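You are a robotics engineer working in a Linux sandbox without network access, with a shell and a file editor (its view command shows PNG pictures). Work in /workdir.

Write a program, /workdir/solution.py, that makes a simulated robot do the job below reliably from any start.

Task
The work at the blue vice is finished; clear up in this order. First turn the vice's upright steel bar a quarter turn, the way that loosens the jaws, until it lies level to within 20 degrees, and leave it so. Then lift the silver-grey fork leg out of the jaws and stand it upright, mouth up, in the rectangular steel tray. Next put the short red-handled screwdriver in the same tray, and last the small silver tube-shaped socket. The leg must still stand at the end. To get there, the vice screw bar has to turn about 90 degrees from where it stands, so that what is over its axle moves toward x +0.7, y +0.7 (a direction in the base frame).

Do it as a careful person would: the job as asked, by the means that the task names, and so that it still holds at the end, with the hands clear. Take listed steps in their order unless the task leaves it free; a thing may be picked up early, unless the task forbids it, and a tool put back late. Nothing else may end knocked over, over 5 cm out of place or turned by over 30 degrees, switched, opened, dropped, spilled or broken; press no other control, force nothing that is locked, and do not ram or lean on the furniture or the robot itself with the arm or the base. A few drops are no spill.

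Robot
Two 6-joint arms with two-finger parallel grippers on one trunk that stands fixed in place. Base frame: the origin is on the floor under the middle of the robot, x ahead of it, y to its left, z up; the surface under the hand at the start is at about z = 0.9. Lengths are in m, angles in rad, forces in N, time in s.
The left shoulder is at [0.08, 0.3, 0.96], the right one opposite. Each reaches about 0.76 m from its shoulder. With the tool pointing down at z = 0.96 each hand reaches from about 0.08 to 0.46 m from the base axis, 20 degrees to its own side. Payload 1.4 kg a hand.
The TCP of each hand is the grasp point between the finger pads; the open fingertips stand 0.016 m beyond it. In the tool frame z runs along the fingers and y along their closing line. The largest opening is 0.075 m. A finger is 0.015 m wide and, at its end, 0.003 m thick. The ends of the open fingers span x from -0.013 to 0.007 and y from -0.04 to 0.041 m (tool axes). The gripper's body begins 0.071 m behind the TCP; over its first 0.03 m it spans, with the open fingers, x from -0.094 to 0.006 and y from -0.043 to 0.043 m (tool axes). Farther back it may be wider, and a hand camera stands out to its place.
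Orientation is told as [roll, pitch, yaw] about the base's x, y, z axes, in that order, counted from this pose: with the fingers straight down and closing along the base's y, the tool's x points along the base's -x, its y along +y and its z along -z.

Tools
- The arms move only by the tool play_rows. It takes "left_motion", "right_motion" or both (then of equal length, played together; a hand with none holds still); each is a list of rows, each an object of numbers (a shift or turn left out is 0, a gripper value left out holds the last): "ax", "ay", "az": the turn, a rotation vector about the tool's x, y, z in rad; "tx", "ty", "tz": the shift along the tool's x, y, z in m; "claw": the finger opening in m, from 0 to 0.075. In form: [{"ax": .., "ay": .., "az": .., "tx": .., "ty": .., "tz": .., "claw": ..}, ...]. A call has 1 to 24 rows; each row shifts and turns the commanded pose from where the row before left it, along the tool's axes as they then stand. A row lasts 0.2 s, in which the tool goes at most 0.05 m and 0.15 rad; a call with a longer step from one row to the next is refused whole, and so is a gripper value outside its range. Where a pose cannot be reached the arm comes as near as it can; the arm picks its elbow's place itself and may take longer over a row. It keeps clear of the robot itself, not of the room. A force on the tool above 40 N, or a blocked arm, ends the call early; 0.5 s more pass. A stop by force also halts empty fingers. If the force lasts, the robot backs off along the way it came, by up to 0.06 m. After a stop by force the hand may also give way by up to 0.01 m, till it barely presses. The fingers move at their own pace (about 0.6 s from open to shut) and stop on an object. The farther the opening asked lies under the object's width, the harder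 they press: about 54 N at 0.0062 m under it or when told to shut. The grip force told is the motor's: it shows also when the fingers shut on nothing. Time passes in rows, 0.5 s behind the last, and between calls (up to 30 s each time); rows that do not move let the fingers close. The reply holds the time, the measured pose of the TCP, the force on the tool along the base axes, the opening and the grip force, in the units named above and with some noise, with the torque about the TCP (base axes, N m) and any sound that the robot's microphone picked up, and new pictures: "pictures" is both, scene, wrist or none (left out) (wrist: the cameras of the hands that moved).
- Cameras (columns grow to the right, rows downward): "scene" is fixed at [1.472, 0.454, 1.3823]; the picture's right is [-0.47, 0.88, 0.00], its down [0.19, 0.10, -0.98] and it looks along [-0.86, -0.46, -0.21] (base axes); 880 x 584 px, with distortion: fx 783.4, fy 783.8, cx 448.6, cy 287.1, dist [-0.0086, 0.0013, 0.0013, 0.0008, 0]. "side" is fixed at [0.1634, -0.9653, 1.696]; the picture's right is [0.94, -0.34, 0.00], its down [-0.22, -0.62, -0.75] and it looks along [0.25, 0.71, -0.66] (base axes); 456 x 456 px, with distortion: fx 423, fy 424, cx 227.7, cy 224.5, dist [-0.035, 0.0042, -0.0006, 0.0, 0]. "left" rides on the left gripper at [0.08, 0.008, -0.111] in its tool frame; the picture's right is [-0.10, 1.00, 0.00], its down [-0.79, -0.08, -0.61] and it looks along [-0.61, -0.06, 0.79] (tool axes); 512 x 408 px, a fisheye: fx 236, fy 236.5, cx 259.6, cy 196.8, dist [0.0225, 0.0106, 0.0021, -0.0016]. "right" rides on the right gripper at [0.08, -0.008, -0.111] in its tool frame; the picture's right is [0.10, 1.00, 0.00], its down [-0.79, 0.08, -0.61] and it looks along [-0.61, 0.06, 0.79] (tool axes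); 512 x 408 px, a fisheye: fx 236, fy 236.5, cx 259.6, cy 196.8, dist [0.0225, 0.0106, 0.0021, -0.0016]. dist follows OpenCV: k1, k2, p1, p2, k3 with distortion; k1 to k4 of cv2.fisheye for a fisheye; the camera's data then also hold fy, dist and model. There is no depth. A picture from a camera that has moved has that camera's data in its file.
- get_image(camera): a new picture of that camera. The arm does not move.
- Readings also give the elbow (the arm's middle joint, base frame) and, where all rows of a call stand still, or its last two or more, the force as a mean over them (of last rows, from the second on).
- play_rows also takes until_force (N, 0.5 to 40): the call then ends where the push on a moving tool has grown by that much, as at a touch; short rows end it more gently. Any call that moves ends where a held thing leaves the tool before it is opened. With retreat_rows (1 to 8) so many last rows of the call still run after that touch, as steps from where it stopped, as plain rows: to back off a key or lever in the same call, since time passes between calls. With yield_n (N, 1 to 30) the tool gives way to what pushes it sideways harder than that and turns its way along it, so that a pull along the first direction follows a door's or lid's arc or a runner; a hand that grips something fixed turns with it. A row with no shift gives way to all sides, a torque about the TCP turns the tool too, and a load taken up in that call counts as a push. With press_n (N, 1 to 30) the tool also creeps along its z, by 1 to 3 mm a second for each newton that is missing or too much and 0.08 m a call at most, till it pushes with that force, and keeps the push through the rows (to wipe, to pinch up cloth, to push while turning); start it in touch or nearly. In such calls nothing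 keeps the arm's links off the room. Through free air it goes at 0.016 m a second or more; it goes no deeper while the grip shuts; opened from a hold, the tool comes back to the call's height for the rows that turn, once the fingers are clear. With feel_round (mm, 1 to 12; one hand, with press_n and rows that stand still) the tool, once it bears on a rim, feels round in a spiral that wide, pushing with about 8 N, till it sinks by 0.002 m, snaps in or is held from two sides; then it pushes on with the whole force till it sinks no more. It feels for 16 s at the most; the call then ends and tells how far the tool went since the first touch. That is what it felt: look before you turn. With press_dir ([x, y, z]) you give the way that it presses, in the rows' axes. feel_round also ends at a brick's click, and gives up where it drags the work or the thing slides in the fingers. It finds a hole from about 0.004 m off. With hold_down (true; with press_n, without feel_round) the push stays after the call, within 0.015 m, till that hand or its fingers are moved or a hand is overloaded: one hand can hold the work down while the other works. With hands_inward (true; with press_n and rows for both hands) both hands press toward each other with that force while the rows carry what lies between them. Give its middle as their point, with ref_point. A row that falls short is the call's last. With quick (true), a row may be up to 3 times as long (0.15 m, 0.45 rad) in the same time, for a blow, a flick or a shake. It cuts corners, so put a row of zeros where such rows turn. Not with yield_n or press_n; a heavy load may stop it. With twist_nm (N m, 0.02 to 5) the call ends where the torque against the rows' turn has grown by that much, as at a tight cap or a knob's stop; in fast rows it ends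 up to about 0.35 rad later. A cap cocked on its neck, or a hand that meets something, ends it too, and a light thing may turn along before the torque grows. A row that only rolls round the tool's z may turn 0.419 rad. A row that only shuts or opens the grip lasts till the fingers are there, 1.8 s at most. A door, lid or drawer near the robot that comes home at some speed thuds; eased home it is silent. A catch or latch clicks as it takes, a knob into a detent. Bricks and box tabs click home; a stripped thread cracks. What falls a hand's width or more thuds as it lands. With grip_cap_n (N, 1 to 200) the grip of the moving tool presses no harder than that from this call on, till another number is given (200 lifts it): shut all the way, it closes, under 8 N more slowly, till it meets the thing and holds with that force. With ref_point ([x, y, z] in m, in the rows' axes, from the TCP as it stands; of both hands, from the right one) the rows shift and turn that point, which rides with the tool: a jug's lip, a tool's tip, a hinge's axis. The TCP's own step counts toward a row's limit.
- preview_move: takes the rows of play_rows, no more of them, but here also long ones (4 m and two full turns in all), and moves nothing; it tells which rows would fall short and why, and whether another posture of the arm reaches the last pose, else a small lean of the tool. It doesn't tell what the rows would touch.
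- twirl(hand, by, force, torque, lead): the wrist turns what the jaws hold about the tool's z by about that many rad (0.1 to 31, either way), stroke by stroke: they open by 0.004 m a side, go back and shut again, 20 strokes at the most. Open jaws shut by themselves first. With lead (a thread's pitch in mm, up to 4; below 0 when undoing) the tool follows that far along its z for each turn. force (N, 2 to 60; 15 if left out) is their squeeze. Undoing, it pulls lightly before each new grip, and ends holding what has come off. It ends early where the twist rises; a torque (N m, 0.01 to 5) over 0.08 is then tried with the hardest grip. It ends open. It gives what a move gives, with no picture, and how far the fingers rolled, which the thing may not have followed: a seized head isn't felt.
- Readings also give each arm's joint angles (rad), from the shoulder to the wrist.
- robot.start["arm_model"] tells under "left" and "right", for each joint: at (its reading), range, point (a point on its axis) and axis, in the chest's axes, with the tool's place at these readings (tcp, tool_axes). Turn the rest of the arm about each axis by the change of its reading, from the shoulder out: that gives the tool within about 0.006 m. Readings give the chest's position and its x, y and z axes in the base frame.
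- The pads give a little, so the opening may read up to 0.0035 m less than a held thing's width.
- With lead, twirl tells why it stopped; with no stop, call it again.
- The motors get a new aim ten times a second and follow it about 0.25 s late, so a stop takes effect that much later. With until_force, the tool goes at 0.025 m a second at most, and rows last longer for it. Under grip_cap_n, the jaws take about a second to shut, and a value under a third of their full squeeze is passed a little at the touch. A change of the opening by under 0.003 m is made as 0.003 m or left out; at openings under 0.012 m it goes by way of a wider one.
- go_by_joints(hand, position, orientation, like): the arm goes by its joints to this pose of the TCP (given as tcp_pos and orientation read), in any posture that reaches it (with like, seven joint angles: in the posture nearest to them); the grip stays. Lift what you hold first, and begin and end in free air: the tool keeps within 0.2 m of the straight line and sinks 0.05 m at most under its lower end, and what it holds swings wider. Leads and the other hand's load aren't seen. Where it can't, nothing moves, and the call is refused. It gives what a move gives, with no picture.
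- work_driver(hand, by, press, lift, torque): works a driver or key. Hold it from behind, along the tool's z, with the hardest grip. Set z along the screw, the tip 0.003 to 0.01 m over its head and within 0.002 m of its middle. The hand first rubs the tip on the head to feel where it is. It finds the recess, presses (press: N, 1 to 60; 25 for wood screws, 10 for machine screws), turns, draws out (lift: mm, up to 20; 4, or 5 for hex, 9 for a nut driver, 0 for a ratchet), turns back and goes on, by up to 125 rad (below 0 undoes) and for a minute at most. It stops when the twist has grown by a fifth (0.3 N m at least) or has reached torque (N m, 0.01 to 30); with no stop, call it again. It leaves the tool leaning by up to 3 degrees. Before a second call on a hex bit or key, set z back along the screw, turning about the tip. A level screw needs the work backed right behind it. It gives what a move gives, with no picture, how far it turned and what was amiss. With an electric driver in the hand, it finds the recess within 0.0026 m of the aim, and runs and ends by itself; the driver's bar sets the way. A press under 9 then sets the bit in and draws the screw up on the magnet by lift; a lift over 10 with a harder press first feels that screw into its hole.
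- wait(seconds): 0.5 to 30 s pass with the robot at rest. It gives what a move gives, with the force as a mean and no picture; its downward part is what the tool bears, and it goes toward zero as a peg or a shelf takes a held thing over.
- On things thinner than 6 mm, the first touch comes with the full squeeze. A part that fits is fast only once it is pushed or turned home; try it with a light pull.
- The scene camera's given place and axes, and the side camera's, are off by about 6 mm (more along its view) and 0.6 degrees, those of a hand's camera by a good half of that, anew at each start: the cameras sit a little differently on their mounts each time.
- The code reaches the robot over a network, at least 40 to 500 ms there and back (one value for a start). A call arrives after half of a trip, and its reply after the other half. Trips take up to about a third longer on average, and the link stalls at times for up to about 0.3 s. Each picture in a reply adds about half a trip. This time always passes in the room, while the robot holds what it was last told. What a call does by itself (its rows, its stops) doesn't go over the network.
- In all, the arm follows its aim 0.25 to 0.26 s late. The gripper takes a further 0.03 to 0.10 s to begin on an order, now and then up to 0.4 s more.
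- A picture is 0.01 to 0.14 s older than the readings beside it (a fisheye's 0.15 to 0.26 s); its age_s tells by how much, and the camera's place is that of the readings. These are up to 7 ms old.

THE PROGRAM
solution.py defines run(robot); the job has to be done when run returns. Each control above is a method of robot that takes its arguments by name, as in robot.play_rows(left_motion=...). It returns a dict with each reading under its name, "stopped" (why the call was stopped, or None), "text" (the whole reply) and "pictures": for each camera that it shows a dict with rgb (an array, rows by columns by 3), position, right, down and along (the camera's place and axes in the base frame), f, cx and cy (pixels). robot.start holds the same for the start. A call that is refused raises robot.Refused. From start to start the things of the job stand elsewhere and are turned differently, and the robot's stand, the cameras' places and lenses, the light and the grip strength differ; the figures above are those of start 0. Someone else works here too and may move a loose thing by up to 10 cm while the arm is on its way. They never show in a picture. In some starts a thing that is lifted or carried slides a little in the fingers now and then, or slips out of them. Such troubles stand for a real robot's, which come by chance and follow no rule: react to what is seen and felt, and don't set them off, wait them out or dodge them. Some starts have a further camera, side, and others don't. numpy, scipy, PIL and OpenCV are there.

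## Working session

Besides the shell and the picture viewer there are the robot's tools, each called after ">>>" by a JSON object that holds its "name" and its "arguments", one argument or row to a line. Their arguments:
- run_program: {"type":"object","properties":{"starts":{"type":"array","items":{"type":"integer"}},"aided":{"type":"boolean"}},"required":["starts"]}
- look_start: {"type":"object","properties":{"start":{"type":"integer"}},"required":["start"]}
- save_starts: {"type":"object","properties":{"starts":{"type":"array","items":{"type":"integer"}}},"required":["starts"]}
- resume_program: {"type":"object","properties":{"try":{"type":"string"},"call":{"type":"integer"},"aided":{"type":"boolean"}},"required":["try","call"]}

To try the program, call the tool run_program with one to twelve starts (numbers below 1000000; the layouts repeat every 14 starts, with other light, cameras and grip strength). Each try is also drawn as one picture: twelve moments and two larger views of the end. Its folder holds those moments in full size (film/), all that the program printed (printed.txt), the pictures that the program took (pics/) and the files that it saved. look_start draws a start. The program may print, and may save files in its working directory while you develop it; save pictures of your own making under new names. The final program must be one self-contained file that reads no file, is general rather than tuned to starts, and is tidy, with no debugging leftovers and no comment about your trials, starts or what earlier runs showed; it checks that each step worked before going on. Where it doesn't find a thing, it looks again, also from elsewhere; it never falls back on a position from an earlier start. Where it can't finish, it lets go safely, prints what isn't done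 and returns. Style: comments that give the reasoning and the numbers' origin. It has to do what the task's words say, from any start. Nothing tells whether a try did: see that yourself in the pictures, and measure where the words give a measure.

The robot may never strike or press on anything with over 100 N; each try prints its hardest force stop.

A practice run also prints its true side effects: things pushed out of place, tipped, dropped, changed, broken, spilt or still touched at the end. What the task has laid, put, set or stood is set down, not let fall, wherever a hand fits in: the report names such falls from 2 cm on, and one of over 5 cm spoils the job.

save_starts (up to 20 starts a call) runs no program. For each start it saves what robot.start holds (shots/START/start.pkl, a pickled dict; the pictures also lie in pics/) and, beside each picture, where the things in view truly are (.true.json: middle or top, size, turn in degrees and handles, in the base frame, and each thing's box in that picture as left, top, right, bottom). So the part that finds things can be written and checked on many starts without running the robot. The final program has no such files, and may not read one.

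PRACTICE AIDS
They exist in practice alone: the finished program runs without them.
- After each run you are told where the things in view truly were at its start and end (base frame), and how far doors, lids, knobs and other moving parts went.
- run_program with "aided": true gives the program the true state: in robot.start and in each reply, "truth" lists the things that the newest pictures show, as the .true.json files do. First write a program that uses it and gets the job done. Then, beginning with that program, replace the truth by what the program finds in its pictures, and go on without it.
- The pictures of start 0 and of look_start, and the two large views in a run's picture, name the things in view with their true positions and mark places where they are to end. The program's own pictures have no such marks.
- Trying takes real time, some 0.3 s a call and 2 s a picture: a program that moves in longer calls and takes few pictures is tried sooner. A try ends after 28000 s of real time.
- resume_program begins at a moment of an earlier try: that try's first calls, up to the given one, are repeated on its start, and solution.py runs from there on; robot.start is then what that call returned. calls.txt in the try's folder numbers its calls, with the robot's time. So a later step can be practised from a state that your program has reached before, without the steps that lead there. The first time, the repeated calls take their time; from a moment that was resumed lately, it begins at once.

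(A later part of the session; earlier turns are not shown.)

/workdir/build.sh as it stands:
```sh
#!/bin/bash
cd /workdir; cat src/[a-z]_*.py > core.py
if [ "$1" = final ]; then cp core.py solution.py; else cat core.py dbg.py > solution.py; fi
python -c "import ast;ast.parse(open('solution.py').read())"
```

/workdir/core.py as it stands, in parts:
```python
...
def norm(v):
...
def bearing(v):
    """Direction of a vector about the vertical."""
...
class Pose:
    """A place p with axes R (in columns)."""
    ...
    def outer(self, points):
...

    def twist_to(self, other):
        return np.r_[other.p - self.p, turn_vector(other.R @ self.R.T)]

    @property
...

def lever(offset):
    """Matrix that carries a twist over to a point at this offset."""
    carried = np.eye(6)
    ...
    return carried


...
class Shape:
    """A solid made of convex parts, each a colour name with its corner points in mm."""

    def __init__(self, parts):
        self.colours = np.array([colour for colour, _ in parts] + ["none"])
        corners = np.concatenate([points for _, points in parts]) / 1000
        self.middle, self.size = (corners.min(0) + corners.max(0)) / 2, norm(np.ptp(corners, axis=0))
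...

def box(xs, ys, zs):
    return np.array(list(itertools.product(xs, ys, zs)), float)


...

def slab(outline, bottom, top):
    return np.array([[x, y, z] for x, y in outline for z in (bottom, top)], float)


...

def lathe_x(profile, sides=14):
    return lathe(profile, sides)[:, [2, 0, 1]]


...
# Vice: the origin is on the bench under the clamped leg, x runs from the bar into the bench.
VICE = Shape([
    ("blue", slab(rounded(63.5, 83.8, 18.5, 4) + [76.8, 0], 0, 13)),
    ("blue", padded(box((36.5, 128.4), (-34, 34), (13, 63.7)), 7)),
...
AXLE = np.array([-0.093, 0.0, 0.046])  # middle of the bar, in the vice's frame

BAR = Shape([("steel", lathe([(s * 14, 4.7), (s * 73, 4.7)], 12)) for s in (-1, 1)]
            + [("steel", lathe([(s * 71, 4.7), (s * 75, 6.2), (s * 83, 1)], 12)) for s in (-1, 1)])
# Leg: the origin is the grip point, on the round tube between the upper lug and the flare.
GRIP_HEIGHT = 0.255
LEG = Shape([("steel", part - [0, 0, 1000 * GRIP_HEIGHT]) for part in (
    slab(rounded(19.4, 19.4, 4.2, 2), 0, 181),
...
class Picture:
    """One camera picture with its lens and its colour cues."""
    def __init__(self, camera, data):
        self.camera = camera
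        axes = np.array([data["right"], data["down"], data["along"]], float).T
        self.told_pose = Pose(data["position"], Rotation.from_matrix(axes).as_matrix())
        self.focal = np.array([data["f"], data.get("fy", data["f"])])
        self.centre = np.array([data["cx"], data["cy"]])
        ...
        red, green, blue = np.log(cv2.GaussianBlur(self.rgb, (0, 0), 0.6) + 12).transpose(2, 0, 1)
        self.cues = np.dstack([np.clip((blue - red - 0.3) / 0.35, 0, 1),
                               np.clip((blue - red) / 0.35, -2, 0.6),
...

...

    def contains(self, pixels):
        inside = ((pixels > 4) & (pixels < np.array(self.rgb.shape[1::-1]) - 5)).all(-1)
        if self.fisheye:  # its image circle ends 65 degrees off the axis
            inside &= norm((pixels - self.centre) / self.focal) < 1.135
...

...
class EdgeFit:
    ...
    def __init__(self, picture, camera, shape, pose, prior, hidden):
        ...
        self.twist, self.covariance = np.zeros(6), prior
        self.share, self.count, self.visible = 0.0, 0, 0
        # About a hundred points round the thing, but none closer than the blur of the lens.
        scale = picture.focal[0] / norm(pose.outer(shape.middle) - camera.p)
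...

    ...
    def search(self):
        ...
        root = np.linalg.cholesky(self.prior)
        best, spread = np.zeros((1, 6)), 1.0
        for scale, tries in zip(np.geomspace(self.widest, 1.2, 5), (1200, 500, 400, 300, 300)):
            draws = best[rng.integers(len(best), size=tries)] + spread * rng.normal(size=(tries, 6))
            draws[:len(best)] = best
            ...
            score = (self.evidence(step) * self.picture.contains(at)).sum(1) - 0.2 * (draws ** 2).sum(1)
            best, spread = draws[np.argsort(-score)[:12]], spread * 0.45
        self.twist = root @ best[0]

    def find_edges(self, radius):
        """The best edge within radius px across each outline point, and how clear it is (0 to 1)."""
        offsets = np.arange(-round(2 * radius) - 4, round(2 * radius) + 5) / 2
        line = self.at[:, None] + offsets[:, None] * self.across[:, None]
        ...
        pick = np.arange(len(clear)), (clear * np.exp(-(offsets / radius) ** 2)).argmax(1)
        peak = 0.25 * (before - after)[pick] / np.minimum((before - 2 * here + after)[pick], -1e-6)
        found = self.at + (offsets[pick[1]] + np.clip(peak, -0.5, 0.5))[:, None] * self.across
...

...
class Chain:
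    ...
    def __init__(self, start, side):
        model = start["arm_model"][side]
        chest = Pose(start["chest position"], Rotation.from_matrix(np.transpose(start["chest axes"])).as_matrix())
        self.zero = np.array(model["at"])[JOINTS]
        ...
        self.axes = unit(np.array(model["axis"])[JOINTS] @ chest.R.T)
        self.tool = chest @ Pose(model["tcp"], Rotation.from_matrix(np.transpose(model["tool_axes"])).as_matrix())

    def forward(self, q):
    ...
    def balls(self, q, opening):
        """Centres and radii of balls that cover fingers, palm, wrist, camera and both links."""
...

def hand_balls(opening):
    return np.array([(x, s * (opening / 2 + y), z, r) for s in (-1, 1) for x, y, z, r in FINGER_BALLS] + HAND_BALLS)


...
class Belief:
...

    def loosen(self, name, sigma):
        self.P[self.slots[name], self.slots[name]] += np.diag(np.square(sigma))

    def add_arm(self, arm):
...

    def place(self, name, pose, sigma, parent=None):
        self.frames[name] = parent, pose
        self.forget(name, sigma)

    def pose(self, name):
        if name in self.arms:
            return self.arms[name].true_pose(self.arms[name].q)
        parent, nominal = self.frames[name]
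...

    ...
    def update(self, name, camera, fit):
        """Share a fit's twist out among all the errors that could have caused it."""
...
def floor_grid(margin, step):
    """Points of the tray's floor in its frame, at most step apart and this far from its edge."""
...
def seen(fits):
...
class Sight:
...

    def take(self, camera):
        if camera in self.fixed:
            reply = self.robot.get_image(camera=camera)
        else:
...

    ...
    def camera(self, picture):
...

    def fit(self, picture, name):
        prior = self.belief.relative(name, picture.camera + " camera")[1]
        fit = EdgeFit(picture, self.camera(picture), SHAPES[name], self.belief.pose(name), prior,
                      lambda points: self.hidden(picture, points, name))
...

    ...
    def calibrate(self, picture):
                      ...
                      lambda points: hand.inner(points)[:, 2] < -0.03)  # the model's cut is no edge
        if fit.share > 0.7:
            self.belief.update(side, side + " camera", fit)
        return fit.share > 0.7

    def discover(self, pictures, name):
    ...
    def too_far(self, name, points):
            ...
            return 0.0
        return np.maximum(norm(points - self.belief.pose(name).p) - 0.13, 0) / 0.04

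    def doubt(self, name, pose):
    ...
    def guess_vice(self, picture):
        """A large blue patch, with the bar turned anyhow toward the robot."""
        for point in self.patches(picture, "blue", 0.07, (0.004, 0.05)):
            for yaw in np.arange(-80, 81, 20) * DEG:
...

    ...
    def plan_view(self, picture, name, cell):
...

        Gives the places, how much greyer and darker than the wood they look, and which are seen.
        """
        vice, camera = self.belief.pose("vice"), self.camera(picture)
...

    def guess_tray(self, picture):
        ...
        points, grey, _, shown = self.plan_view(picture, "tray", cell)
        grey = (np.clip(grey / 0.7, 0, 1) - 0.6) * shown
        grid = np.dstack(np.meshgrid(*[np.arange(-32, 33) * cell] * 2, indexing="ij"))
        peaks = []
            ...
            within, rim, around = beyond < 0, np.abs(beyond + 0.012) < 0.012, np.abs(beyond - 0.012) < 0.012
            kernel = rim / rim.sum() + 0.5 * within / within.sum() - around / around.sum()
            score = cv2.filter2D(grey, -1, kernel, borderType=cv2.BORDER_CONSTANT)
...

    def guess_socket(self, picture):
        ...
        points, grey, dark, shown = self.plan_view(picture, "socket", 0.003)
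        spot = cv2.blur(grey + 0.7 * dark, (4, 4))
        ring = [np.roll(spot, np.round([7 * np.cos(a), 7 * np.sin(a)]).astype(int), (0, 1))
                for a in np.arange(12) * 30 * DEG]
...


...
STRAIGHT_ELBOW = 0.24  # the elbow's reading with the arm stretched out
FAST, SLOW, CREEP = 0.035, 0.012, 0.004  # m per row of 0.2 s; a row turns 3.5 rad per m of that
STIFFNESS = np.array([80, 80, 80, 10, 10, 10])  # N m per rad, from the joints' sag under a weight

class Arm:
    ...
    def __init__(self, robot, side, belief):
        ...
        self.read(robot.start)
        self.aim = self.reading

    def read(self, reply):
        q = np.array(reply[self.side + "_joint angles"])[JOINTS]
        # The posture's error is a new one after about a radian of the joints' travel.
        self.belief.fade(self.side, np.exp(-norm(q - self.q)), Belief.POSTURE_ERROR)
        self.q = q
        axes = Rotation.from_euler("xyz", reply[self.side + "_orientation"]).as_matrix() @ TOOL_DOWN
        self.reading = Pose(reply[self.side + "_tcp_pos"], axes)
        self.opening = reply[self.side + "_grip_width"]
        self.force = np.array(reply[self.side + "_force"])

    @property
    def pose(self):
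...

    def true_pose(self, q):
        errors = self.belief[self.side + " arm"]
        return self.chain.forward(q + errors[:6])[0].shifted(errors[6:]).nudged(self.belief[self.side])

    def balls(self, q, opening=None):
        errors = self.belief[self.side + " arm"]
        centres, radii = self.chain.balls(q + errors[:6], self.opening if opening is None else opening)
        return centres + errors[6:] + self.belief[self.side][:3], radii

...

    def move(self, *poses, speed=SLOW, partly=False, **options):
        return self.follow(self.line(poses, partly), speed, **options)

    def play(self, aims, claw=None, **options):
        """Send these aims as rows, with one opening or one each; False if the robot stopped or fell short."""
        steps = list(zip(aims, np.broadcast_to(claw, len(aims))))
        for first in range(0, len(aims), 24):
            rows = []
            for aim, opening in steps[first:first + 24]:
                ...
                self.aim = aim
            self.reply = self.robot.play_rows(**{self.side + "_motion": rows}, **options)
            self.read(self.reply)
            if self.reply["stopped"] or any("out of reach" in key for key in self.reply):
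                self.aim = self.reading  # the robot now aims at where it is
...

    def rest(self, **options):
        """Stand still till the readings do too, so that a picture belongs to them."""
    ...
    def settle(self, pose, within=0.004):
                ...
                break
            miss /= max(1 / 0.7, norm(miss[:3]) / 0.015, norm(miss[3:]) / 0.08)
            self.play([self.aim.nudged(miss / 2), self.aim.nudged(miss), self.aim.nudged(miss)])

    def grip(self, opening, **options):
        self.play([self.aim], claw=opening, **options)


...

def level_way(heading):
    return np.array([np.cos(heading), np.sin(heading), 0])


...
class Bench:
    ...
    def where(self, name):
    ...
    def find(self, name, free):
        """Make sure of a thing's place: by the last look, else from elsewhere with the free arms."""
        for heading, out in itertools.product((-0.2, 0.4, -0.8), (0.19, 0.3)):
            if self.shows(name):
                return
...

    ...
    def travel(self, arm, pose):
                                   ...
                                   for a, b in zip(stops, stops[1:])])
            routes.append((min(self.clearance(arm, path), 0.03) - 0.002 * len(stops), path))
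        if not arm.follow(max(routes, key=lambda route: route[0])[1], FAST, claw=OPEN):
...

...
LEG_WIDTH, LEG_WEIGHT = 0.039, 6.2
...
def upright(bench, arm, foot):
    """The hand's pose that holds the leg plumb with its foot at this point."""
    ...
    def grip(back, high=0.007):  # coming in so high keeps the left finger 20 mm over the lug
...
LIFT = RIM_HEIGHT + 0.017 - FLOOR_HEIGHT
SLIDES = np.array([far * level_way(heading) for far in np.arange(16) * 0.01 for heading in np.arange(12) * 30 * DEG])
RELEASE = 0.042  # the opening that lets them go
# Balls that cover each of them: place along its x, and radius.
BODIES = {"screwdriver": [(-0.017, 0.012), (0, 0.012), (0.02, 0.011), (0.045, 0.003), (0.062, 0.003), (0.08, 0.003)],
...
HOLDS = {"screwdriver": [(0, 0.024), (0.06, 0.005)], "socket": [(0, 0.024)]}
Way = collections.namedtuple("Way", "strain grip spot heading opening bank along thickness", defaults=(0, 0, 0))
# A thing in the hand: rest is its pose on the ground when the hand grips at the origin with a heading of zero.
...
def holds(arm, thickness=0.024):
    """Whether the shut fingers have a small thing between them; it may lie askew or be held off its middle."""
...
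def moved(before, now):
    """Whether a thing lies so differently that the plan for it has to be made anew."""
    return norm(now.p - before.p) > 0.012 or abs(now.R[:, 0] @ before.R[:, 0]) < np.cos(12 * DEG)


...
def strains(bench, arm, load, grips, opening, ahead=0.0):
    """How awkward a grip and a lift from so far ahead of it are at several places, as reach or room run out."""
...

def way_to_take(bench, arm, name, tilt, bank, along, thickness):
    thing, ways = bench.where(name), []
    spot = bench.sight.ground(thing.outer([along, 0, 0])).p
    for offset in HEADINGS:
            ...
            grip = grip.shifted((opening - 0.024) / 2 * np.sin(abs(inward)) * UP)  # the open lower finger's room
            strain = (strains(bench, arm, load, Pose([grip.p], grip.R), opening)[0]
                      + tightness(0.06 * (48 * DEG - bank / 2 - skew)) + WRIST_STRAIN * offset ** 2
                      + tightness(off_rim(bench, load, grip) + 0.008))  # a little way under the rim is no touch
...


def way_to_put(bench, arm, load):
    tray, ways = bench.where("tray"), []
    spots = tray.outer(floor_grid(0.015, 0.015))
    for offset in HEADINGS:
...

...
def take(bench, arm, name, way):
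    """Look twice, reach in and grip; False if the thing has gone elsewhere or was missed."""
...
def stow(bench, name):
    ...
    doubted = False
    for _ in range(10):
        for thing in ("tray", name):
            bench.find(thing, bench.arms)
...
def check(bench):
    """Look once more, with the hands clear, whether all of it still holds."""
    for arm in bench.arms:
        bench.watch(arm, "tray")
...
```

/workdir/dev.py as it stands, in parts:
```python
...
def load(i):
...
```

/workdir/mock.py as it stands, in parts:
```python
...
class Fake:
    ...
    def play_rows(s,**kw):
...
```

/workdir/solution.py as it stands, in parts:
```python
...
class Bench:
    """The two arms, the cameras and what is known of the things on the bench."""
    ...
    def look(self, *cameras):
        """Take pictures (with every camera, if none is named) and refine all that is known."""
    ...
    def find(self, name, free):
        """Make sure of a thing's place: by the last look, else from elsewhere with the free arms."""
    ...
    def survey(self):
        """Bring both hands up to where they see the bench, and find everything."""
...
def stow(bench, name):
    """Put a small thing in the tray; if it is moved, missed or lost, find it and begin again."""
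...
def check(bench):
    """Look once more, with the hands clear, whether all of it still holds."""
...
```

```bash
cd /workdir && python summ.py 024; cat src/g_bar.py src/h_leg.py
```

```text
024_start49 122 Done. | 78 scre moved 24 in travel<watch to [558  41]; 112 sock moved 22 in travel<watch to [623   1]


# -------------------------------------------------------------------------------------- the bar

LEVEL = 90 * DEG


def bar_angle(bench):
    """How far the bar has gone from upright, its top toward the vice's left (-30 to 150 degrees)."""
    way = bench.where("bar").R[:, 2] @ bench.where("vice").R
    return wrap(np.arctan2(way[1], way[2]) - 60 * DEG, np.pi) + 60 * DEG


def pusher(bench, arm, side, angle, gap=0.0):
    """The shut fingers behind the bar's upper end, which leans so far to that side (1: left)."""
    vice = bench.where("vice")
    along = np.array([0, side * np.sin(angle), np.cos(angle)])
    ahead = np.array([0, side * np.cos(angle), -np.sin(angle)])
    # From the TCP to the bar's middle: first the fingers' flank pushes, at last their underside.
    touch = 0.012 - 0.005 * np.sin(angle) ** 2
    # The jaw's body is 18 mm behind the bar, so the tips reach well over it only once beside that.
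    depth = np.interp(angle, (55 * DEG, LEVEL), (-0.001, 0.007))
    point = vice.outer(AXLE + [depth, 0, 0] + 0.068 * along - (touch + gap) * ahead)
    return Pose(point, tool_axes(bearing(vice.outer(AXLE) - arm.foot), 50 * DEG))


def loosen_vice(bench):
    """Push the bar's top to the left: anticlockwise, seen from the front, undoes the screw."""
    arm = min(bench.arms, key=lambda arm: abs(bench.where("vice").inner(arm.foot)[1]))
    lag = 9 * DEG  # the soft arm trails by 11 mm under the bar's 4 N
    for _ in range(4):
        # Should it ever be past level, the other end is the upper one and goes to the right.
        side = 1 if bar_angle(bench) < LEVEL else -1
        angle = LEVEL - abs(bar_angle(bench) - LEVEL)
        bench.travel(arm, pusher(bench, arm, side, angle, 0.018).backed(0.05))
        bench.look(arm.side)
        arm.grip(0)
        arm.move(pusher(bench, arm, side, angle, 0.018))
        arm.settle(pusher(bench, arm, side, angle, 0.018), within=0.0025)
        arm.move(*[pusher(bench, arm, side, a) for a in np.linspace(angle, LEVEL + lag, 12)], speed=CREEP)
        arm.rest()
        off = arm.pose.shifted(0.02 * UP)
        arm.move(off, off.backed(0.08), partly=True)
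        bench.lose("bar")
        bench.watch(arm, "vice")
        bench.look()
        bench.find("bar", bench.arms)
        if abs(bar_angle(bench) - LEVEL) < 10 * DEG:  # half of what the task allows
            return
    raise GiveUp("the bar doesn't come level")


# -------------------------------------------------------------------------------------- the leg

LEG_WIDTH, LEG_WEIGHT = 0.039, 6.2
LEG_MARGIN = 0.03  # its foot passes so high over jaws and rim; the arm's bending is known to 15 mm


def leg_grip(arm, point, back=0.0):
    """The hand pointing away from its arm's foot, so far short of this point.

    It points 12 degrees upward, more in line with the arm than level, which adds 18 mm of reach.
    """
    heading = bearing(point - arm.foot)
    return Pose(point - back * level_way(heading), tool_axes(heading, 102 * DEG))


def leg_reach(arm, point):
    grip = leg_grip(arm, point)
    return arm.spare_reach(grip.p, grip.R)


def leg_spot(bench, arm):
    """Where on the tray's floor this arm best stands the leg, and the reach it has to spare there.

    The small things will go where the tray is nearest to their arm, so the leg keeps far from there.
    """
    foot = min((arm.foot for arm in bench.arms), key=lambda foot: norm(foot - bench.where("screwdriver").p))
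    spots = bench.where("tray").outer(floor_grid(0.038, 0.015))
    taken = spots[np.argmin(norm(spots - foot))]
    spare = np.array([leg_reach(arm, spot + (GRIP_HEIGHT + RIM_HEIGHT + LEG_MARGIN) * UP) for spot in spots])
    best = np.argmax(norm(spots - taken) - 0.15 * tightness(spare))
    return spots[best], spare[best]


def leg_foot(bench):
    return bench.where("leg").outer(-GRIP_HEIGHT * UP)


def upright(bench, arm, foot):
    """The hand's pose that holds the leg plumb with its foot at this point."""
    grip = leg_grip(arm, foot + GRIP_HEIGHT * UP)
    held = arm.pose.inverse() @ bench.where("leg")
    lean = np.cross((grip @ held).R[:, 2], UP)
    return Pose(grip.p, turn(lean) @ grip.R @ held.R) @ held.inverse()


def grip_leg(bench, arm):
    """Take the leg just under its flare: there it hangs plumb and can't slide down."""
    def grip(back, high=0.007):  # coming in so high keeps the left finger 20 mm over the lug
        return leg_grip(arm, bench.where("leg").p + high * UP, back)

    for _ in range(3):
        bench.travel(arm, grip(0.09))
        bench.look(arm.side)
        arm.move(grip(0.04))
        arm.settle(grip(0.04))
        bench.look(arm.side)
        arm.move(grip(0.005), grip(-0.003, 0.0), speed=CREEP)  # friction stops it some 3 mm short
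        bench.belief.loosen("leg", spread(0.002, 0.5 * DEG))
        bench.look(arm.side)
        if seen(bench.fits["leg"]) and norm(arm.pose.inner(bench.where("leg").p)) < 0.01:
            arm.grip(0)
            if abs(arm.opening - LEG_WIDTH) < 0.005:
                held = arm.pose.inverse() @ bench.where("leg")
                bench.belief.place("leg", Pose(held.p * [1, 0, 1], held.R), spread(0.002, DEG), arm.side)
                return
            arm.grip(OPEN)
        arm.move(grip(0.005), grip(0.09))
    raise GiveUp("the leg can't be gripped")


def carry_leg(bench, arm):
    """Lift the leg and set it on its spot, in one slow call.

    The leg's weight bends the arm by 8 cm.  At the end of a call the robot may take so much for a
    blocked arm and let it sink, so no call ends with the leg in the air.
    """
    vice, foot, spot = bench.where("vice"), leg_foot(bench), leg_spot(bench, arm)[0]
    if bench.sight.in_jaws(foot):
        way = [arm.pose.shifted((BENCH + JAW_TOP + LEG_MARGIN - foot[2]) * UP),
               upright(bench, arm, vice.outer([0.03, -0.115, JAW_TOP + LEG_MARGIN]))]  # past the jaws' right end
    else:
        way = [arm.pose.shifted((BENCH + RIM_HEIGHT + LEG_MARGIN - foot[2]) * UP)]
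    way += [upright(bench, arm, spot + high * UP) for high in (RIM_HEIGHT + LEG_MARGIN, -0.005)]
    arm.move(*way, speed=0.04, weight=LEG_WEIGHT, until_force=40)  # until_force slows it to 25 mm/s


def holds_leg(arm):
    """The tube is 39 mm thick, and 49 at the flare if it has slid."""
    return LEG_WIDTH - 0.008 < arm.opening < LEG_WIDTH + 0.012


def held_leg_stands(bench, arm):
    """Look whether the held leg's foot is on the tray's floor, and set the leg plumb over it."""
    for _ in range(4):
        # Between the pads it may have slid (tool x) and, above all, swung (about tool y).
        bench.belief.loosen("leg", spread((0.003, 0.001, 0.002), (DEG, 2.5 * DEG, DEG)))
        bench.look()
        if seen(bench.fits["leg"]):
            bench.find("tray", [bench.other(arm)])
            foot = bench.where("tray").inner(leg_foot(bench))
            # Its corners reach 26 mm from its axis; the wall would hold it 12 mm and more too high.
            if (np.abs(foot[:2]) > TRAY_FLOOR - 0.026).any() or foot[2] > FLOOR_HEIGHT + 0.012:
                return False
            if bench.where("leg").lean < 2 * DEG:  # it would tip over at 7 degrees
                return True
            arm.settle(upright(bench, arm, leg_foot(bench)))
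    return False


def let_go_of_leg(bench, arm):
    """Open and draw back; the leg is then expected to stand under where it was held."""
    standing = bench.sight.ground(leg_foot(bench), bench.where("leg").yaw).shifted(GRIP_HEIGHT * UP)
    bench.belief.place("leg", standing, on_bench(0.003 if holds_leg(arm) else 0.01, 4 * DEG))
    arm.grip(OPEN)
    point = arm.pose.p + 0.015 * UP  # up first, for the lug's sake
    arm.move(leg_grip(arm, point, 0.005), leg_grip(arm, point, 0.09), speed=CREEP, partly=True)


def stand_leg(bench):
    """Stand the leg in the tray; if it slips and lands on its foot, take it again."""
    def spare(arm):
        top = bench.where("leg").p + (JAW_TOP - SLIDE_TOP + LEG_MARGIN) * UP
        return min(leg_reach(arm, top), leg_spot(bench, arm)[1])

    for _ in range(5):
        for name in ("tray", "leg"):
            bench.find(name, bench.arms)
        if bench.sight.in_tray(leg_foot(bench)):
            return
        arm = max(bench.arms, key=spare)
        if spare(arm) < 0:
            raise GiveUp("neither arm reaches both the leg and the tray")
        bench.watch(bench.other(arm), "tray")
        grip_leg(bench, arm)
        try:
            bench.look()
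            bench.find("tray", [bench.other(arm)])
            for _ in range(3):
                carry_leg(bench, arm)
                if not holds_leg(arm) or held_leg_stands(bench, arm):
                    break
        finally:  # between the calls the leg always rests on its foot
            let_go_of_leg(bench, arm)
        bench.watch(arm, "tray")
        bench.look()
    raise GiveUp("the leg doesn't get into the tray")
```

View /workdir/runs/024_start49/film.png

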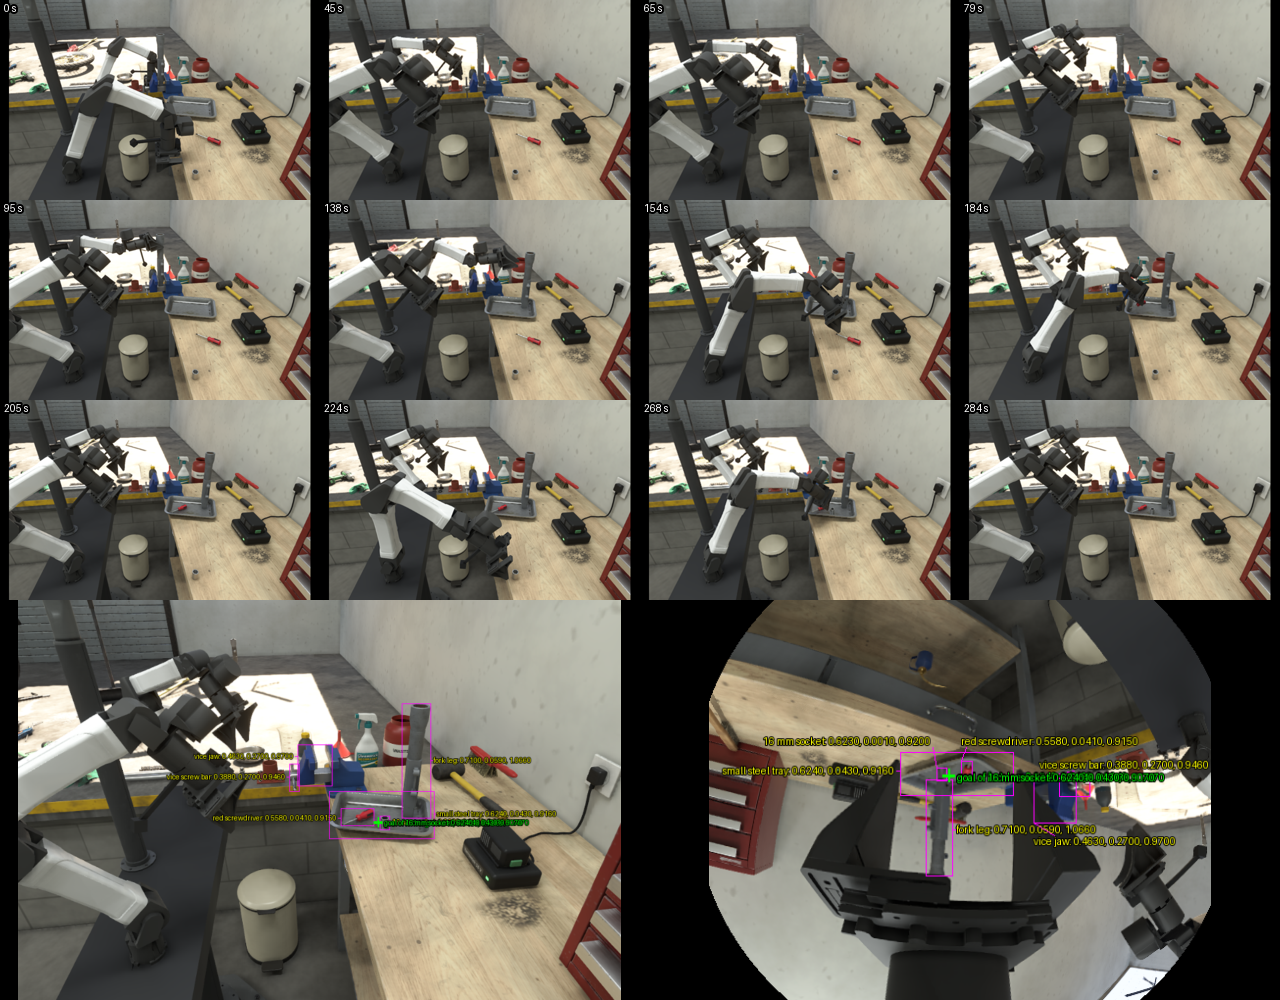

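```bash
cd /workdir && grep -E "grip<take|slide<" runs/024_start49/dbg.txt | cut -c1-130; ./build.sh final; awk 'length>120{print FILENAME": "FNR": "length}' src/*.py; python - <<'E'
import ast,re,collections
src=open('core.py').read(); t=ast.parse(src)
names=collections.Counter(re.findall(r'[A-Za-z_]\w*',src))
for n in ast.walk(t):
    if isinstance(n,(ast.FunctionDef,ast.ClassDef)) and names[n.name]<2: print('unused def',n.name)
    if isinstance(n,ast.Name) and isinstance(n.ctx,ast.Store) and names[n.id]<2: print('unused name',n.id)
    if isinstance(n,ast.Attribute) and isinstance(n.ctx,ast.Store) and len(re.findall(r'\.%s\b'%n.attr,src))<2: print('unused attr',n.attr)
print([n.name for n in ast.walk(t) if isinstance(n,ast.FunctionDef) and not ast.get_docstring(n) and n.end_lineno-n.lineno>3])
E
python -m pyflakes core.py 2>&1 | head; wc core.py
```

```text
 64 r grip<take n1 true (661,-237,919) lag (3,-1,-3) [0.1 0.2 0.3] w22.3 el0.93  
 97 r grip<take n1 true (527,-403,921) lag (1,-1,-4) [0.  0.3 0.1] w22.1 el1.97  
 98 r slide<lift n18 true (584,-404,923) lag (3,1,1) [-0.  -0.4 -0.3] w22.1 el1.67  
unused def __matmul__
unused def __getitem__
unused attr force
['way_to_take', 'way_to_put', 'run', '__init__', '__init__', 'contains', '__init__', '__init__', 'pose', 'take', 'fit', '__init__', 'read', '__init__']
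python3.13: No module named pyflakes
 1648 10126 81721 core.py
```

```bash
cd /workdir && sed -n 54,62p runs/022_start49/calls.txt | cut -c1-120; cat > exp_resume.py <<'E'

# experiment: go on from a moment of an earlier try
_run0 = run
def run(robot):
    st = _pk.load(open('/workdir/runs/022_start49/rec.pkl', 'rb'))[0][2]
    for k in ('arm_model', 'chest position', 'chest axes'): robot.start.setdefault(k, st[k])
    robot.start['pictures'] = {c: 0 for c in ('scene', 'left', 'right')}
    _run0(robot)
def _run(robot):
    bench = Bench(robot); bench.survey(); bench.look(); bench.find('leg', bench.arms)
    stow(bench, 'screwdriver'); stow(bench, 'socket'); check(bench); print('Done.')
E
./build.sh; cat exp_resume.py >> solution.py
```

```text
54 154.6 s play_rows
55 158.1 s play_rows
56 158.4 s get_image
57 159.6 s play_rows
58 160.8 s play_rows
59 169.9 s play_rows
60 172.2 s play_rows
61 172.4 s get_image
62 173.6 s play_rows
```

>>> {"name": "resume_program", "arguments": {
  "try": "022_start49",
  "call": 60,
  "aided": true
}}

```text
start 49: the program crashed; ended at 172 s after 0 calls; force stops 0; side effects: none; picture: runs/025_start49/film.png
truly, at the start (base frame, m): vice screw bar middle [0.389, 0.27, 0.946], turned to 2250.0 degrees (shut 0.0, open 200.0); fork leg middle [0.481, 0.27, 1.124], turned 0.0 degrees; small steel tray top [0.624, 0.043, 0.904], turned 73.0 degrees; red screwdriver middle [0.642, -0.218, 0.912], turned 140.0 degrees; small steel tray middle [0.624, 0.043, 0.916], turned 73.0 degrees; 16 mm socket middle [0.525, -0.402, 0.916], turned 172.0 degrees; vice jaw middle [0.464, 0.27, 0.97], slid to 0.0375 (shut 0.0, open 0.08); oil bottle cap middle [0.46, 0.68, 0.935], turned -20.0 degrees; fork oil bottle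 middle [0.46, 0.68, 0.845], turned -20.0 degrees; new oil seal middle [0.17, 0.63, 0.755], turned 0.0 degrees; open grease tub middle [0.58, 0.68, 0.768], turned 0.0 degrees; new oil seal middle [0.12, 0.63, 0.755], turned 0.0 degrees; dust seal middle [0.175, 0.69, 0.756], turned 0.0 degrees; dust seal middle [0.12, 0.69, 0.756], turned 0.0 degrees; fork cap bolt middle [0.17, 0.745, 0.761], turned 0.0 degrees; left workbench drawer middle [0.695, -0.021, 0.778], slid to 0.0 (shut 0.0, open 0.415)
truly, at the end (base frame, m): vice screw bar middle [0.388, 0.27, 0.946], turned to 2335.4 degrees (shut 0.0, open 200.0); fork leg middle [0.71, 0.058, 1.066], turned -17.0 degrees; small steel tray top [0.624, 0.043, 0.904], turned 73.0 degrees; red screwdriver middle [0.73, -0.208, 0.911], turned 157.0 degrees; small steel tray middle [0.624, 0.043, 0.916], turned 73.0 degrees; 16 mm socket middle [0.525, -0.402, 0.916], turned 172.0 degrees; vice jaw middle [0.463, 0.27, 0.97], slid to 0.0389 (shut 0.0, open 0.08)
truly, parts that move: vice screw bar turns from 0 (shut) to 200 (open) degrees: 2250 at the start, 2250 to 2335.4 on the way, 2335.4 at the end; vice jaw slides from 0 (shut) to 80 (open) mm: 37.5 at the start, 37.5 to 38.9 on the way, 38.9 at the end; left workbench drawer slides from 0 (shut) to 415 (open) mm: 0 at the start, 0 to 0 on the way, 0 at the end; spare battery release key turns from 0 (shut) to 12 (open) degrees: -0 at the start, -0 to -0 on the way, -0 at the end
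, in __init__
    def __init__(s, robot): s._r = robot; s.start = robot.start; s.Refused = robot.Refused; _REC.append(('start', {}, _strip(robot.start)))
                                                                                                                      ~~~~~~^^^^^^^^^^^^^
  File "solution.py", line 1660, in _strip
    r = dict(r); r['pictures'] = {c: dict(p, rgb=cv2.imencode('.png', p['rgb'])[1]) for c, p in (r.get('pictures') or {}).items()}; return r
                                                                      ~^^^^^^^
TypeError: 'int' object is not subscriptable

Traceback (most recent call last):
  File "solution.py", line 1727, in run
    _run0(robot)
    ~~~~~^^^^^^^
  File "solution.py", line 1719, in run
    _log('END cpu %.0f' % (_time.process_time() - t0), _est(_S['job'])); _pk.dump(_REC, open('rec.pkl', 'wb'))
                                                       ~~~~^^^^^^^^^^^
  File "solution.py", line 1687, in _est
    if n in job.belief.frames: p = job.where(n); o.append('%s %s y%.0f t%.1f' % (n[:4], _i(p.outer(off) * 1000), p.yaw / DEG, p.lean / DEG) if n != 'socket' else 'sock %s %s' % (_i(p.p * 1000), 'up' if p.R[2, 0] > .7 else 'y%.0f' % (p.yaw / DEG)))
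            ^^^^^^^^^^
AttributeError: 'NoneType' object has no attribute 'belief'
```

```bash
cd /workdir && sed -i "s/{c: 0 for c in/{c: dict(rgb=np.zeros((2, 2, 3), np.uint8)) for c in/" exp_resume.py && ./build.sh && cat exp_resume.py >> solution.py
```

```text
(no output)
```

>>> {"name": "resume_program", "arguments": {
  "try": "022_start49",
  "call": 60,
  "aided": true
}}

```text
start 49: the program ran to its end; ended at 381 s after 97 calls; force stops 0; side effects: none; picture: runs/026_start49/film.png
truly, at the start (base frame, m): vice screw bar middle [0.389, 0.27, 0.946], turned to 2250.0 degrees (shut 0.0, open 200.0); fork leg middle [0.481, 0.27, 1.124], turned 0.0 degrees; small steel tray top [0.624, 0.043, 0.904], turned 73.0 degrees; red screwdriver middle [0.642, -0.218, 0.912], turned 140.0 degrees; small steel tray middle [0.624, 0.043, 0.916], turned 73.0 degrees; 16 mm socket middle [0.525, -0.402, 0.916], turned 172.0 degrees; vice jaw middle [0.464, 0.27, 0.97], slid to 0.0375 (shut 0.0, open 0.08); oil bottle cap middle [0.46, 0.68, 0.935], turned -20.0 degrees; fork oil bottle middle [0.46, 0.68, 0.845], turned -20.0 degrees; new oil seal middle [0.17, 0.63, 0.755], turned 0.0 degrees; open grease tub middle [0.58, 0.68, 0.768], turned 0.0 degrees; new oil seal middle [0.12, 0.63, 0.755], turned 0.0 degrees; dust seal middle [0.175, 0.69, 0.756], turned 0.0 degrees; dust seal middle [0.12, 0.69, 0.756], turned 0.0 degrees; fork cap bolt middle [0.17, 0.745, 0.761], turned 0.0 degrees; left workbench drawer middle [0.695, -0.021, 0.778], slid to 0.0 (shut 0.0, open 0.415)
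truly, at the end (base frame, m): vice screw bar middle [0.388, 0.27, 0.946], turned to 2335.4 degrees (shut 0.0, open 200.0); fork leg middle [0.71, 0.058, 1.066], turned -17.0 degrees; small steel tray top [0.624, 0.043, 0.904], turned 73.0 degrees; red screwdriver middle [0.555, 0.042, 0.915], turned -157.0 degrees; small steel tray middle [0.624, 0.043, 0.916], turned 73.0 degrees; 16 mm socket middle [0.625, 0.002, 0.92], turned -137.0 degrees; vice jaw middle [0.463, 0.27, 0.97], slid to 0.0389 (shut 0.0, open 0.08)
truly, parts that move: vice screw bar turns from 0 (shut) to 200 (open) degrees: 2250 at the start, 2250 to 2335.4 on the way, 2335.4 at the end; vice jaw slides from 0 (shut) to 80 (open) mm: 37.5 at the start, 37.5 to 38.9 on the way, 38.9 at the end; left workbench drawer slides from 0 (shut) to 415 (open) mm: 0 at the start, 0 to 0 on the way, 0 at the end; spare battery release key turns from 0 (shut) to 12 (open) degrees: -0 at the start, -0 to -0 on the way, -0 at the end; right workbench drawer slides from 0 (shut) to 415 (open) mm: 0 at the start, 0 to 0 on the way, 0 at the end
Done.
```

```bash
cd /workdir && grep -E "TRUTH|grip<take|slide<|grip<let_go.*w4" runs/026_start49/dbg.txt | cut -c1-150
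```

```text
      TRUTH bar (85.40000000000009,); leg (710, 58, 1066, -17.0, 0); screwdriver (730, -208, 911, 157.0, 22); tray (624, 43, 916, 73.0, 0); socket (52
 20 r grip<take n1 true (694,-192,919) lag (0,-0,-3) [-0.5  0.2  0.1] w3.9 el0.78  
 21 r slide<fetch n15 true (648,-194,918) lag (-4,1,5) [-0.1  0.1 -0. ] w3.9 el1.22  
 23 r grip<let_go n1 true (644,-195,919) lag (-3,3,8) [ 0.1 -0.   0.1] w41.9 el1.24  
      TRUTH screwdriver (686, -195, 911, -179.0, 22)
 42 r grip<take n1 true (706,-192,920) lag (0,-1,-4) [-0.5  0.3  0.1] w21.2 el0.61  
      TRUTH screwdriver (535, 24, 954, -157.0, 21)
 54 r grip<let_go n1 true (572,51,922) lag (-2,-3,-11) [-1.2  1.2  0.1] w42.1 el1.06  
      TRUTH screwdriver (555, 42, 915, -157.0, 22)
 75 r grip<take n1 true (521,-399,918) lag (-0,0,-3) [0.1 0.6 0.3] w22.1 el1.98  
 76 r slide<lift n18 true (578,-401,920) lag (3,1,3) [-0.2  0.   0.1] w22.1 el1.70  
      TRUTH socket (608, -15, 961, -138.0, 1)
 85 r grip<let_go n1 true (620,3,923) lag (0,2,-3) [-0.4  0.1 -0. ] w42.1 el0.81  
      TRUTH socket (625, 2, 920, -137.0, 0)
```

```bash
cd /workdir && cp -r src tmp/src_v5 && python - <<'E'
def edit(p,*pairs):
    p='src/'+p; s=open(p).read()
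    for a,b in pairs:
        assert s.count(a)==1,(p,s.count(a),a); s=s.replace(a,b)
    open(p,'w').write(s)

edit('a_geometry.py',
('''    def twist_to(self, other):
''','''    def twist_to(self, other):
        """The nudge that takes it to another pose."""
'''),
('''    """A solid made of convex parts, each a colour name with its corner points in mm."""
''','''    """A solid made of convex parts, each a colour name with its corner points in mm.

    A row of edges holds the part's number, the edge's two ends and the planes of its two faces.
    """
'''),
('''def box(xs, ys, zs):
''','''def box(xs, ys, zs):
    """All points with these coordinates."""
'''),
('''def slab(outline, bottom, top):
''','''def slab(outline, bottom, top):
    """An (x, y) outline drawn out along z."""
'''),
('''def lathe_x(profile, sides=14):
''','''def lathe_x(profile, sides=14):
    """An (x, radius) profile spun about x."""
'''),
('''VICE = Shape([
''','''# Its parts: foot, body, fixed and moving jaw, their two heads and plates, slide and screw.
VICE = Shape([
'''),
('''BAR = Shape([''','''# Bar: the origin is on its axle, z runs along it; a rod and a knob on each side of the screw.
BAR = Shape(['''),
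('''GRIP_HEIGHT = 0.255
''','''# Its parts: square foot, tube, flare, three lugs and their two webs.
GRIP_HEIGHT = 0.255
'''),
)
edit('b_vision.py',
('''        self.cues = np.dstack(''','''        # log(red / green) is under 0.35 on the wood and over 0.75 on the screwdriver's handle.
        self.cues = np.dstack('''),
('''    def contains(self, pixels):
''','''    def contains(self, pixels):
        """Which pixels are far enough inside the picture for an edge to be sought there."""
'''),
('''        self.share, self.count, self.visible = 0.0, 0, 0
''','''        self.share, self.count, self.visible, self.trusted = 0.0, 0, 0, False
'''),
('''        best, spread = np.zeros((1, 6)), 1.0
''','''        best, scatter = np.zeros((1, 6)), 1.0
'''),
('''+ spread * rng.normal''','''+ scatter * rng.normal'''),
('''best, spread = draws[np.argsort(-score)[:12]], spread * 0.45''','''best, scatter = draws[np.argsort(-score)[:12]], scatter * 0.45'''),
('''        offsets = np.arange(-round(2 * radius) - 4''','''        # Samples lie half a pixel apart: brightness is compared 1 px to each side, colour (coarser) 2 px.
        offsets = np.arange(-round(2 * radius) - 4'''),
('''        peak = 0.25 * (before''','''        # A parabola through three samples puts the edge between them.
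        peak = 0.25 * (before'''),
)
edit('c_arm.py',
('''        self.tool = chest @ Pose(model["tcp"], Rotation.from_matrix(np.transpose(model["tool_axes"])).as_matrix())
''','''        self.tool = chest @ told_pose(model["tcp"], model["tool_axes"])
'''),
('''chest = Pose(start["chest position"], Rotation.from_matrix(np.transpose(start["chest axes"])).as_matrix())''','''chest = told_pose(start["chest position"], start["chest axes"])'''),
('''def hand_balls(opening):
''','''def hand_balls(opening):
    """Rows of (x, y, z, radius) for the hand at this opening; the last one is the camera."""
'''),
('''    def loosen(self, name, sigma):
''','''    def loosen(self, name, sigma):
        """Allow that these errors have changed by so much."""
'''),
('''    def place(self, name, pose, sigma, parent=None):
''','''    def place(self, name, pose, sigma, parent=None):
        """Believe a frame to be at this pose on its parent, give or take sigma."""
'''),
('''    def pose(self, name):
''','''    def pose(self, name):
        """Where a frame is in the room, with its errors corrected."""
'''),
)
edit('a_geometry.py',
('''def lever(offset):''','''def told_pose(position, axes):
    """A pose as the robot tells it: its axes are rounded, so they are made square again."""
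    return Pose(position, Rotation.from_matrix(np.transpose(axes)).as_matrix())


def lever(offset):'''))
edit('b_vision.py',
('''        axes = np.array([data["right"], data["down"], data["along"]], float).T
        self.told_pose = Pose(data["position"], Rotation.from_matrix(axes).as_matrix())
''','''        self.told_pose = told_pose(data["position"], [data["right"], data["down"], data["along"]])
'''))
edit('d_sight.py',
('''    def take(self, camera):
''','''    def take(self, camera):
        """A new picture; a hand's camera is first brought to rest."""
'''),
('''    def fit(self, picture, name):
''','''    def fit(self, picture, name):
        """Fit a thing's model within what is uncertain of its place, and judge the fit."""
'''),
('''        if fit.share > 0.7:
            self.belief.update(side, side + " camera", fit)
        return fit.share > 0.7
''','''        if fit.share > 0.7:
            self.belief.update(side, side + " camera", fit)
'''),
('''        return np.maximum(norm(points - self.belief.pose(name).p) - 0.13, 0) / 0.04
''','''        return np.maximum(norm(points - self.belief.pose(name).p) - 0.13, 0) / 0.04  # 3 cm are for its turning
'''),
('''        """A large blue patch, with the bar turned anyhow toward the robot."""
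''','''        """A blue patch half to five times as large as the vice's 0.01 m2 end, its bar anyhow toward the robot."""
'''),
('''        Gives the places, how much greyer and darker than the wood they look, and which are seen.
''','''        It covers all of the bench that the arms reach, counted from the vice.  Gives the places, how
        much greyer and darker than the wood they look, and which are seen.
'''),
('''        grey = (np.clip(grey / 0.7, 0, 1) - 0.6) * shown
''','''        grey = (np.clip(grey / 0.7, 0, 1) - 0.6) * shown  # steel is 1 greyer than wood; the unseen is neutral
'''),
('''            kernel = rim / rim.sum()''','''            # The floor counts half, since things may lie on it.
            kernel = rim / rim.sum()'''),
('''        spot = cv2.blur(grey + 0.7 * dark, (4, 4))
''','''        spot = cv2.blur(grey + 0.7 * dark, (4, 4))  # 12 mm, half of the socket's width
'''),
)
edit('e_motion.py',
('''        self.force = np.array(reply[self.side + "_force"])
''',''),
('''        self.aim = self.reading

    def read(self, reply):
''','''        self.aim = self.reading

    def read(self, reply):
        """Take over the readings of a reply."""
'''),
('''        self.q = q
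        axes''','''        self.reply, self.q = reply, q
        axes'''),
('''            self.reply = self.robot.play_rows(**{self.side + "_motion": rows}, **options)
            self.read(self.reply)
''','''            self.read(self.robot.play_rows(**{self.side + "_motion": rows}, **options))
'''),
('''FAST, SLOW, CREEP = 0.035, 0.012, 0.004  # m per row of 0.2 s; a row turns 3.5 rad per m of that
''','''# Speeds in m per row of 0.2 s.  A row turns 3.5 rad per m of that, within its limits of 0.05 m and 0.15 rad.
FAST, SLOW, CREEP = 0.035, 0.012, 0.004
'''),
('''    def true_pose(self, q):
''','''    def true_pose(self, q):
        """Where the tool is believed to be at these readings."""
'''),
('''    def balls(self, q, opening=None):
''','''    def balls(self, q, opening=None):
        """The balls that cover the arm, where they are believed to be at these readings."""
'''),
('''    def move(self, *poses, speed=SLOW, partly=False, **options):
''','''    def move(self, *poses, speed=SLOW, partly=False, **options):
        """Go along straight lines through these true poses; partly: as far as the arm reaches."""
'''),
('''        for first in range(0, len(aims), 24):
''','''        for first in range(0, len(aims), 24):  # the most rows that a call takes
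'''),
('''            miss /= max(1 / 0.7, norm(miss[:3]) / 0.015, norm(miss[3:]) / 0.08)
''','''            miss /= max(1 / 0.7, norm(miss[:3]) / 0.015, norm(miss[3:]) / 0.08)  # no more than friction explains
'''),
('''    def grip(self, opening, **options):
        self.play([self.aim], claw=opening, **options)
''','''    def grip(self, opening):
        """Open or shut the fingers; such a row lasts till they are there."""
        self.play([self.aim], claw=opening)
'''),
)
edit('f_job.py',
('''def level_way(heading):
''','''def level_way(heading):
    """The level unit vector with this bearing."""
'''),
('''        for heading, out in itertools.product((-0.2, 0.4, -0.8), (0.19, 0.3)):
''','''        # Three headings that span the bench, each from near the arm's foot and, if there is room, from farther out.
        for heading, out in itertools.product((-0.2, 0.4, -0.8), (0.19, 0.3)):
'''),
('''            routes.append((min(self.clearance''','''            # A gap of 3 cm is enough; then the route with the fewest stops wins.
            routes.append((min(self.clearance'''),
)
edit('g_bar.py',
('''    point = vice.outer(AXLE + [depth''','''    # They push 68 mm from the axle, just short of the bar's knob.
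    point = vice.outer(AXLE + [depth'''),
)
edit('h_leg.py',
('''LEG_WIDTH, LEG_WEIGHT = 0.039, 6.2
''','''LEG_WIDTH, LEG_WEIGHT = 0.039, 6.2  # at the grip; in N, from how far it bends the arm
'''),
('''def leg_reach(arm, point):
''','''def leg_reach(arm, point):
    """The reach that the arm has to spare when it holds the leg at this point."""
'''),
('''    spots = bench.where("tray").outer(floor_grid(0.038, 0.015))
''','''    spots = bench.where("tray").outer(floor_grid(0.038, 0.015))  # its corners' 26 mm, and 12 for the miss
'''),
('''    way += [upright(bench''','''    # The way ends 5 mm under the floor, so that the foot is surely down before the weight is.
    way += [upright(bench'''),
)
edit('i_small.py',
('''SLIDES = np.array(''','''# The shifts by which they may be slid over the bench: up to 15 cm in twelve directions.
SLIDES = np.array('''),
('''RELEASE = 0.042  # the opening that lets them go
''','''RELEASE = 0.042  # the opening that lets them go, with 9 mm a side
'''),
('''Way = collections.namedtuple(''','''# A way to take or lay down a thing: the hand's pose, the spot on the ground under it, and how it closes.
Way = collections.namedtuple('''),
('''def way_to_take(bench, arm, name, tilt, bank, along, thickness):
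''','''def way_to_take(bench, arm, name, tilt, bank, along, thickness):
    """The easiest heading from which to grip a thing at this hold, or None; a bank leans toward the arm."""
'''),
('''def way_to_put(bench, arm, load):
''','''def way_to_put(bench, arm, load):
    """The easiest heading and spot with which to lay a held thing on the tray's floor, or None."""
'''),
('''            strain = (strains(bench, arm, load, Pose([grip.p], grip.R), opening)[0]
''','''            # A skew counts like a margin at the end of a 6 cm lever; a banked grip bears less of it.
            strain = (strains(bench, arm, load, Pose([grip.p], grip.R), opening)[0]
'''),
('''    """Whether a thing lies so differently that the plan for it has to be made anew."""
''','''    """Whether a thing lies so differently that the 12 mm that a plan has to spare are used up."""
'''),
('''    for _ in range(10):
        for thing''','''    for _ in range(10):  # a round is spent on each move by someone else, each drag and each slip
        for thing'''),
)
edit('j_run.py',
('''    """Look once more, with the hands clear, whether all of it still holds."""
''','''    """Look once more, with the hands clear, whether all of it still holds; only a standing leg is found."""
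'''),
('''def run(robot):
''','''def run(robot):
    """Do the steps in the task's order; where one can't be finished, draw back and say what is left."""
'''),
)
E
./build.sh; awk 'length>120{print FILENAME": "FNR": "length}' src/*.py; grep -n "calibrate\|\.force\|grip(.*,.*=" core.py | head; python t14.py 0 0 1 | tr '\n' ';'
python - <<'E'
import numpy as np,cv2,glob,pickle,json
exec(open('/workdir/core.py').read())
# check the colour numbers quoted in comments
for k in (0,3,8,11):
    st=pickle.load(open(f'/workdir/shots/{k}/start.pkl','rb'))
    f=glob.glob(f'/workdir/shots/{k}/pics/*scene*.true.json')[0]; d=json.load(open(f)); d=d if isinstance(d,list) else d['things']
    p=Picture('scene',st['pictures']['scene']); r,g,b=np.log(cv2.GaussianBlur(p.rgb,(0,0),.6)+12).transpose(2,0,1)
    for t in d:
        if t['name'] in('red screwdriver','small steel tray') and 'top' not in t:
            l,tp,rt,bt=map(int,t['box']); x=(r-g)[tp:bt,l:rt]; y=(b-r)[tp:bt,l:rt]
            print(k,t['name'],np.percentile(x,[20,50,95]).round(2),np.percentile(y,[10,50,90]).round(2))
E
```

```text
219:# All sizes are those of the things themselves, measured in calibrated pictures.
725:    def calibrate(self, picture):
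1066:                self.sight.calibrate(picture)
1205:def leg_grip(arm, point, back=0.0):
1247:    def grip(back, high=0.007):  # coming in so high keeps the left finger 20 mm over the lug
1256:        arm.move(grip(0.005), grip(-0.003, 0.0), speed=CREEP)  # friction stops it some 3 mm short
1316:    arm.move(leg_grip(arm, point, 0.005), leg_grip(arm, point, 0.09), speed=CREEP, partly=True)
1371:def low_grip(spot, heading, tilt, bank=0.0):
1520:        arm.move(grip(back), claw=OPEN if back > 0.02 else way.opening, partly=True)
1522:    arm.move(grip(-0.003), speed=CREEP, partly=True)  # friction stops it some 3 mm short
0 ok 53 19;1 ok 55 19;2 ok 55 20;3 ok 55 17;4 ok 57 19;5 ok 57 18;6 ok 57 18;7 ok 57 19;8 ok 55 18;9 ok 57 18;10 ok 57 17;11 ok 56 17;12 ok 55 18;13 ok 57 19;0 red screwdriver [0.07 0.11 1.09] [-1.02 -0.29 -0.24]
0 small steel tray [-0.05 -0.03  0.08] [-0.27  0.    0.64]
3 red screwdriver [0.06 0.12 1.11] [-1.07 -0.31 -0.2 ]
3 small steel tray [0.01 0.01 0.12] [-0.29 -0.03 -0.01]
8 red screwdriver [0.05 0.07 1.09] [-0.87 -0.19 -0.13]
8 small steel tray [-0.06 -0.04  0.08] [-0.2   0.1   0.16]
11 red screwdriver [0.1  0.11 1.07] [-0.96 -0.34 -0.31]
11 small steel tray [-0.01 -0.    0.12] [-0.34 -0.01  0.06]
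```

```bash
cd /workdir && sed -i "s|# log(red / green) is under 0.35 on the wood and over 0.75 on the screwdriver's handle.|# log(red / green) is about 0.1 on the wood and 1.1 on the screwdriver's handle.|" src/b_vision.py && ./build.sh final && cmp core.py solution.py && grep -nE "open\(|pickle|truth|_log|print\(" solution.py; ls runs/024_start49 | grep -v "^v"; md5sum solution.py
```

```text
1684:            print(f"Stopped, as {why}. Not done: {', '.join(text for text, _ in steps[done:])}.")
1689:    print("Done.")
calls.txt
dbg.txt
film
film.png
pics
printed.txt
rec.pkl
solution.py
282c827014a89d7362c943abe85412cf  solution.py
```

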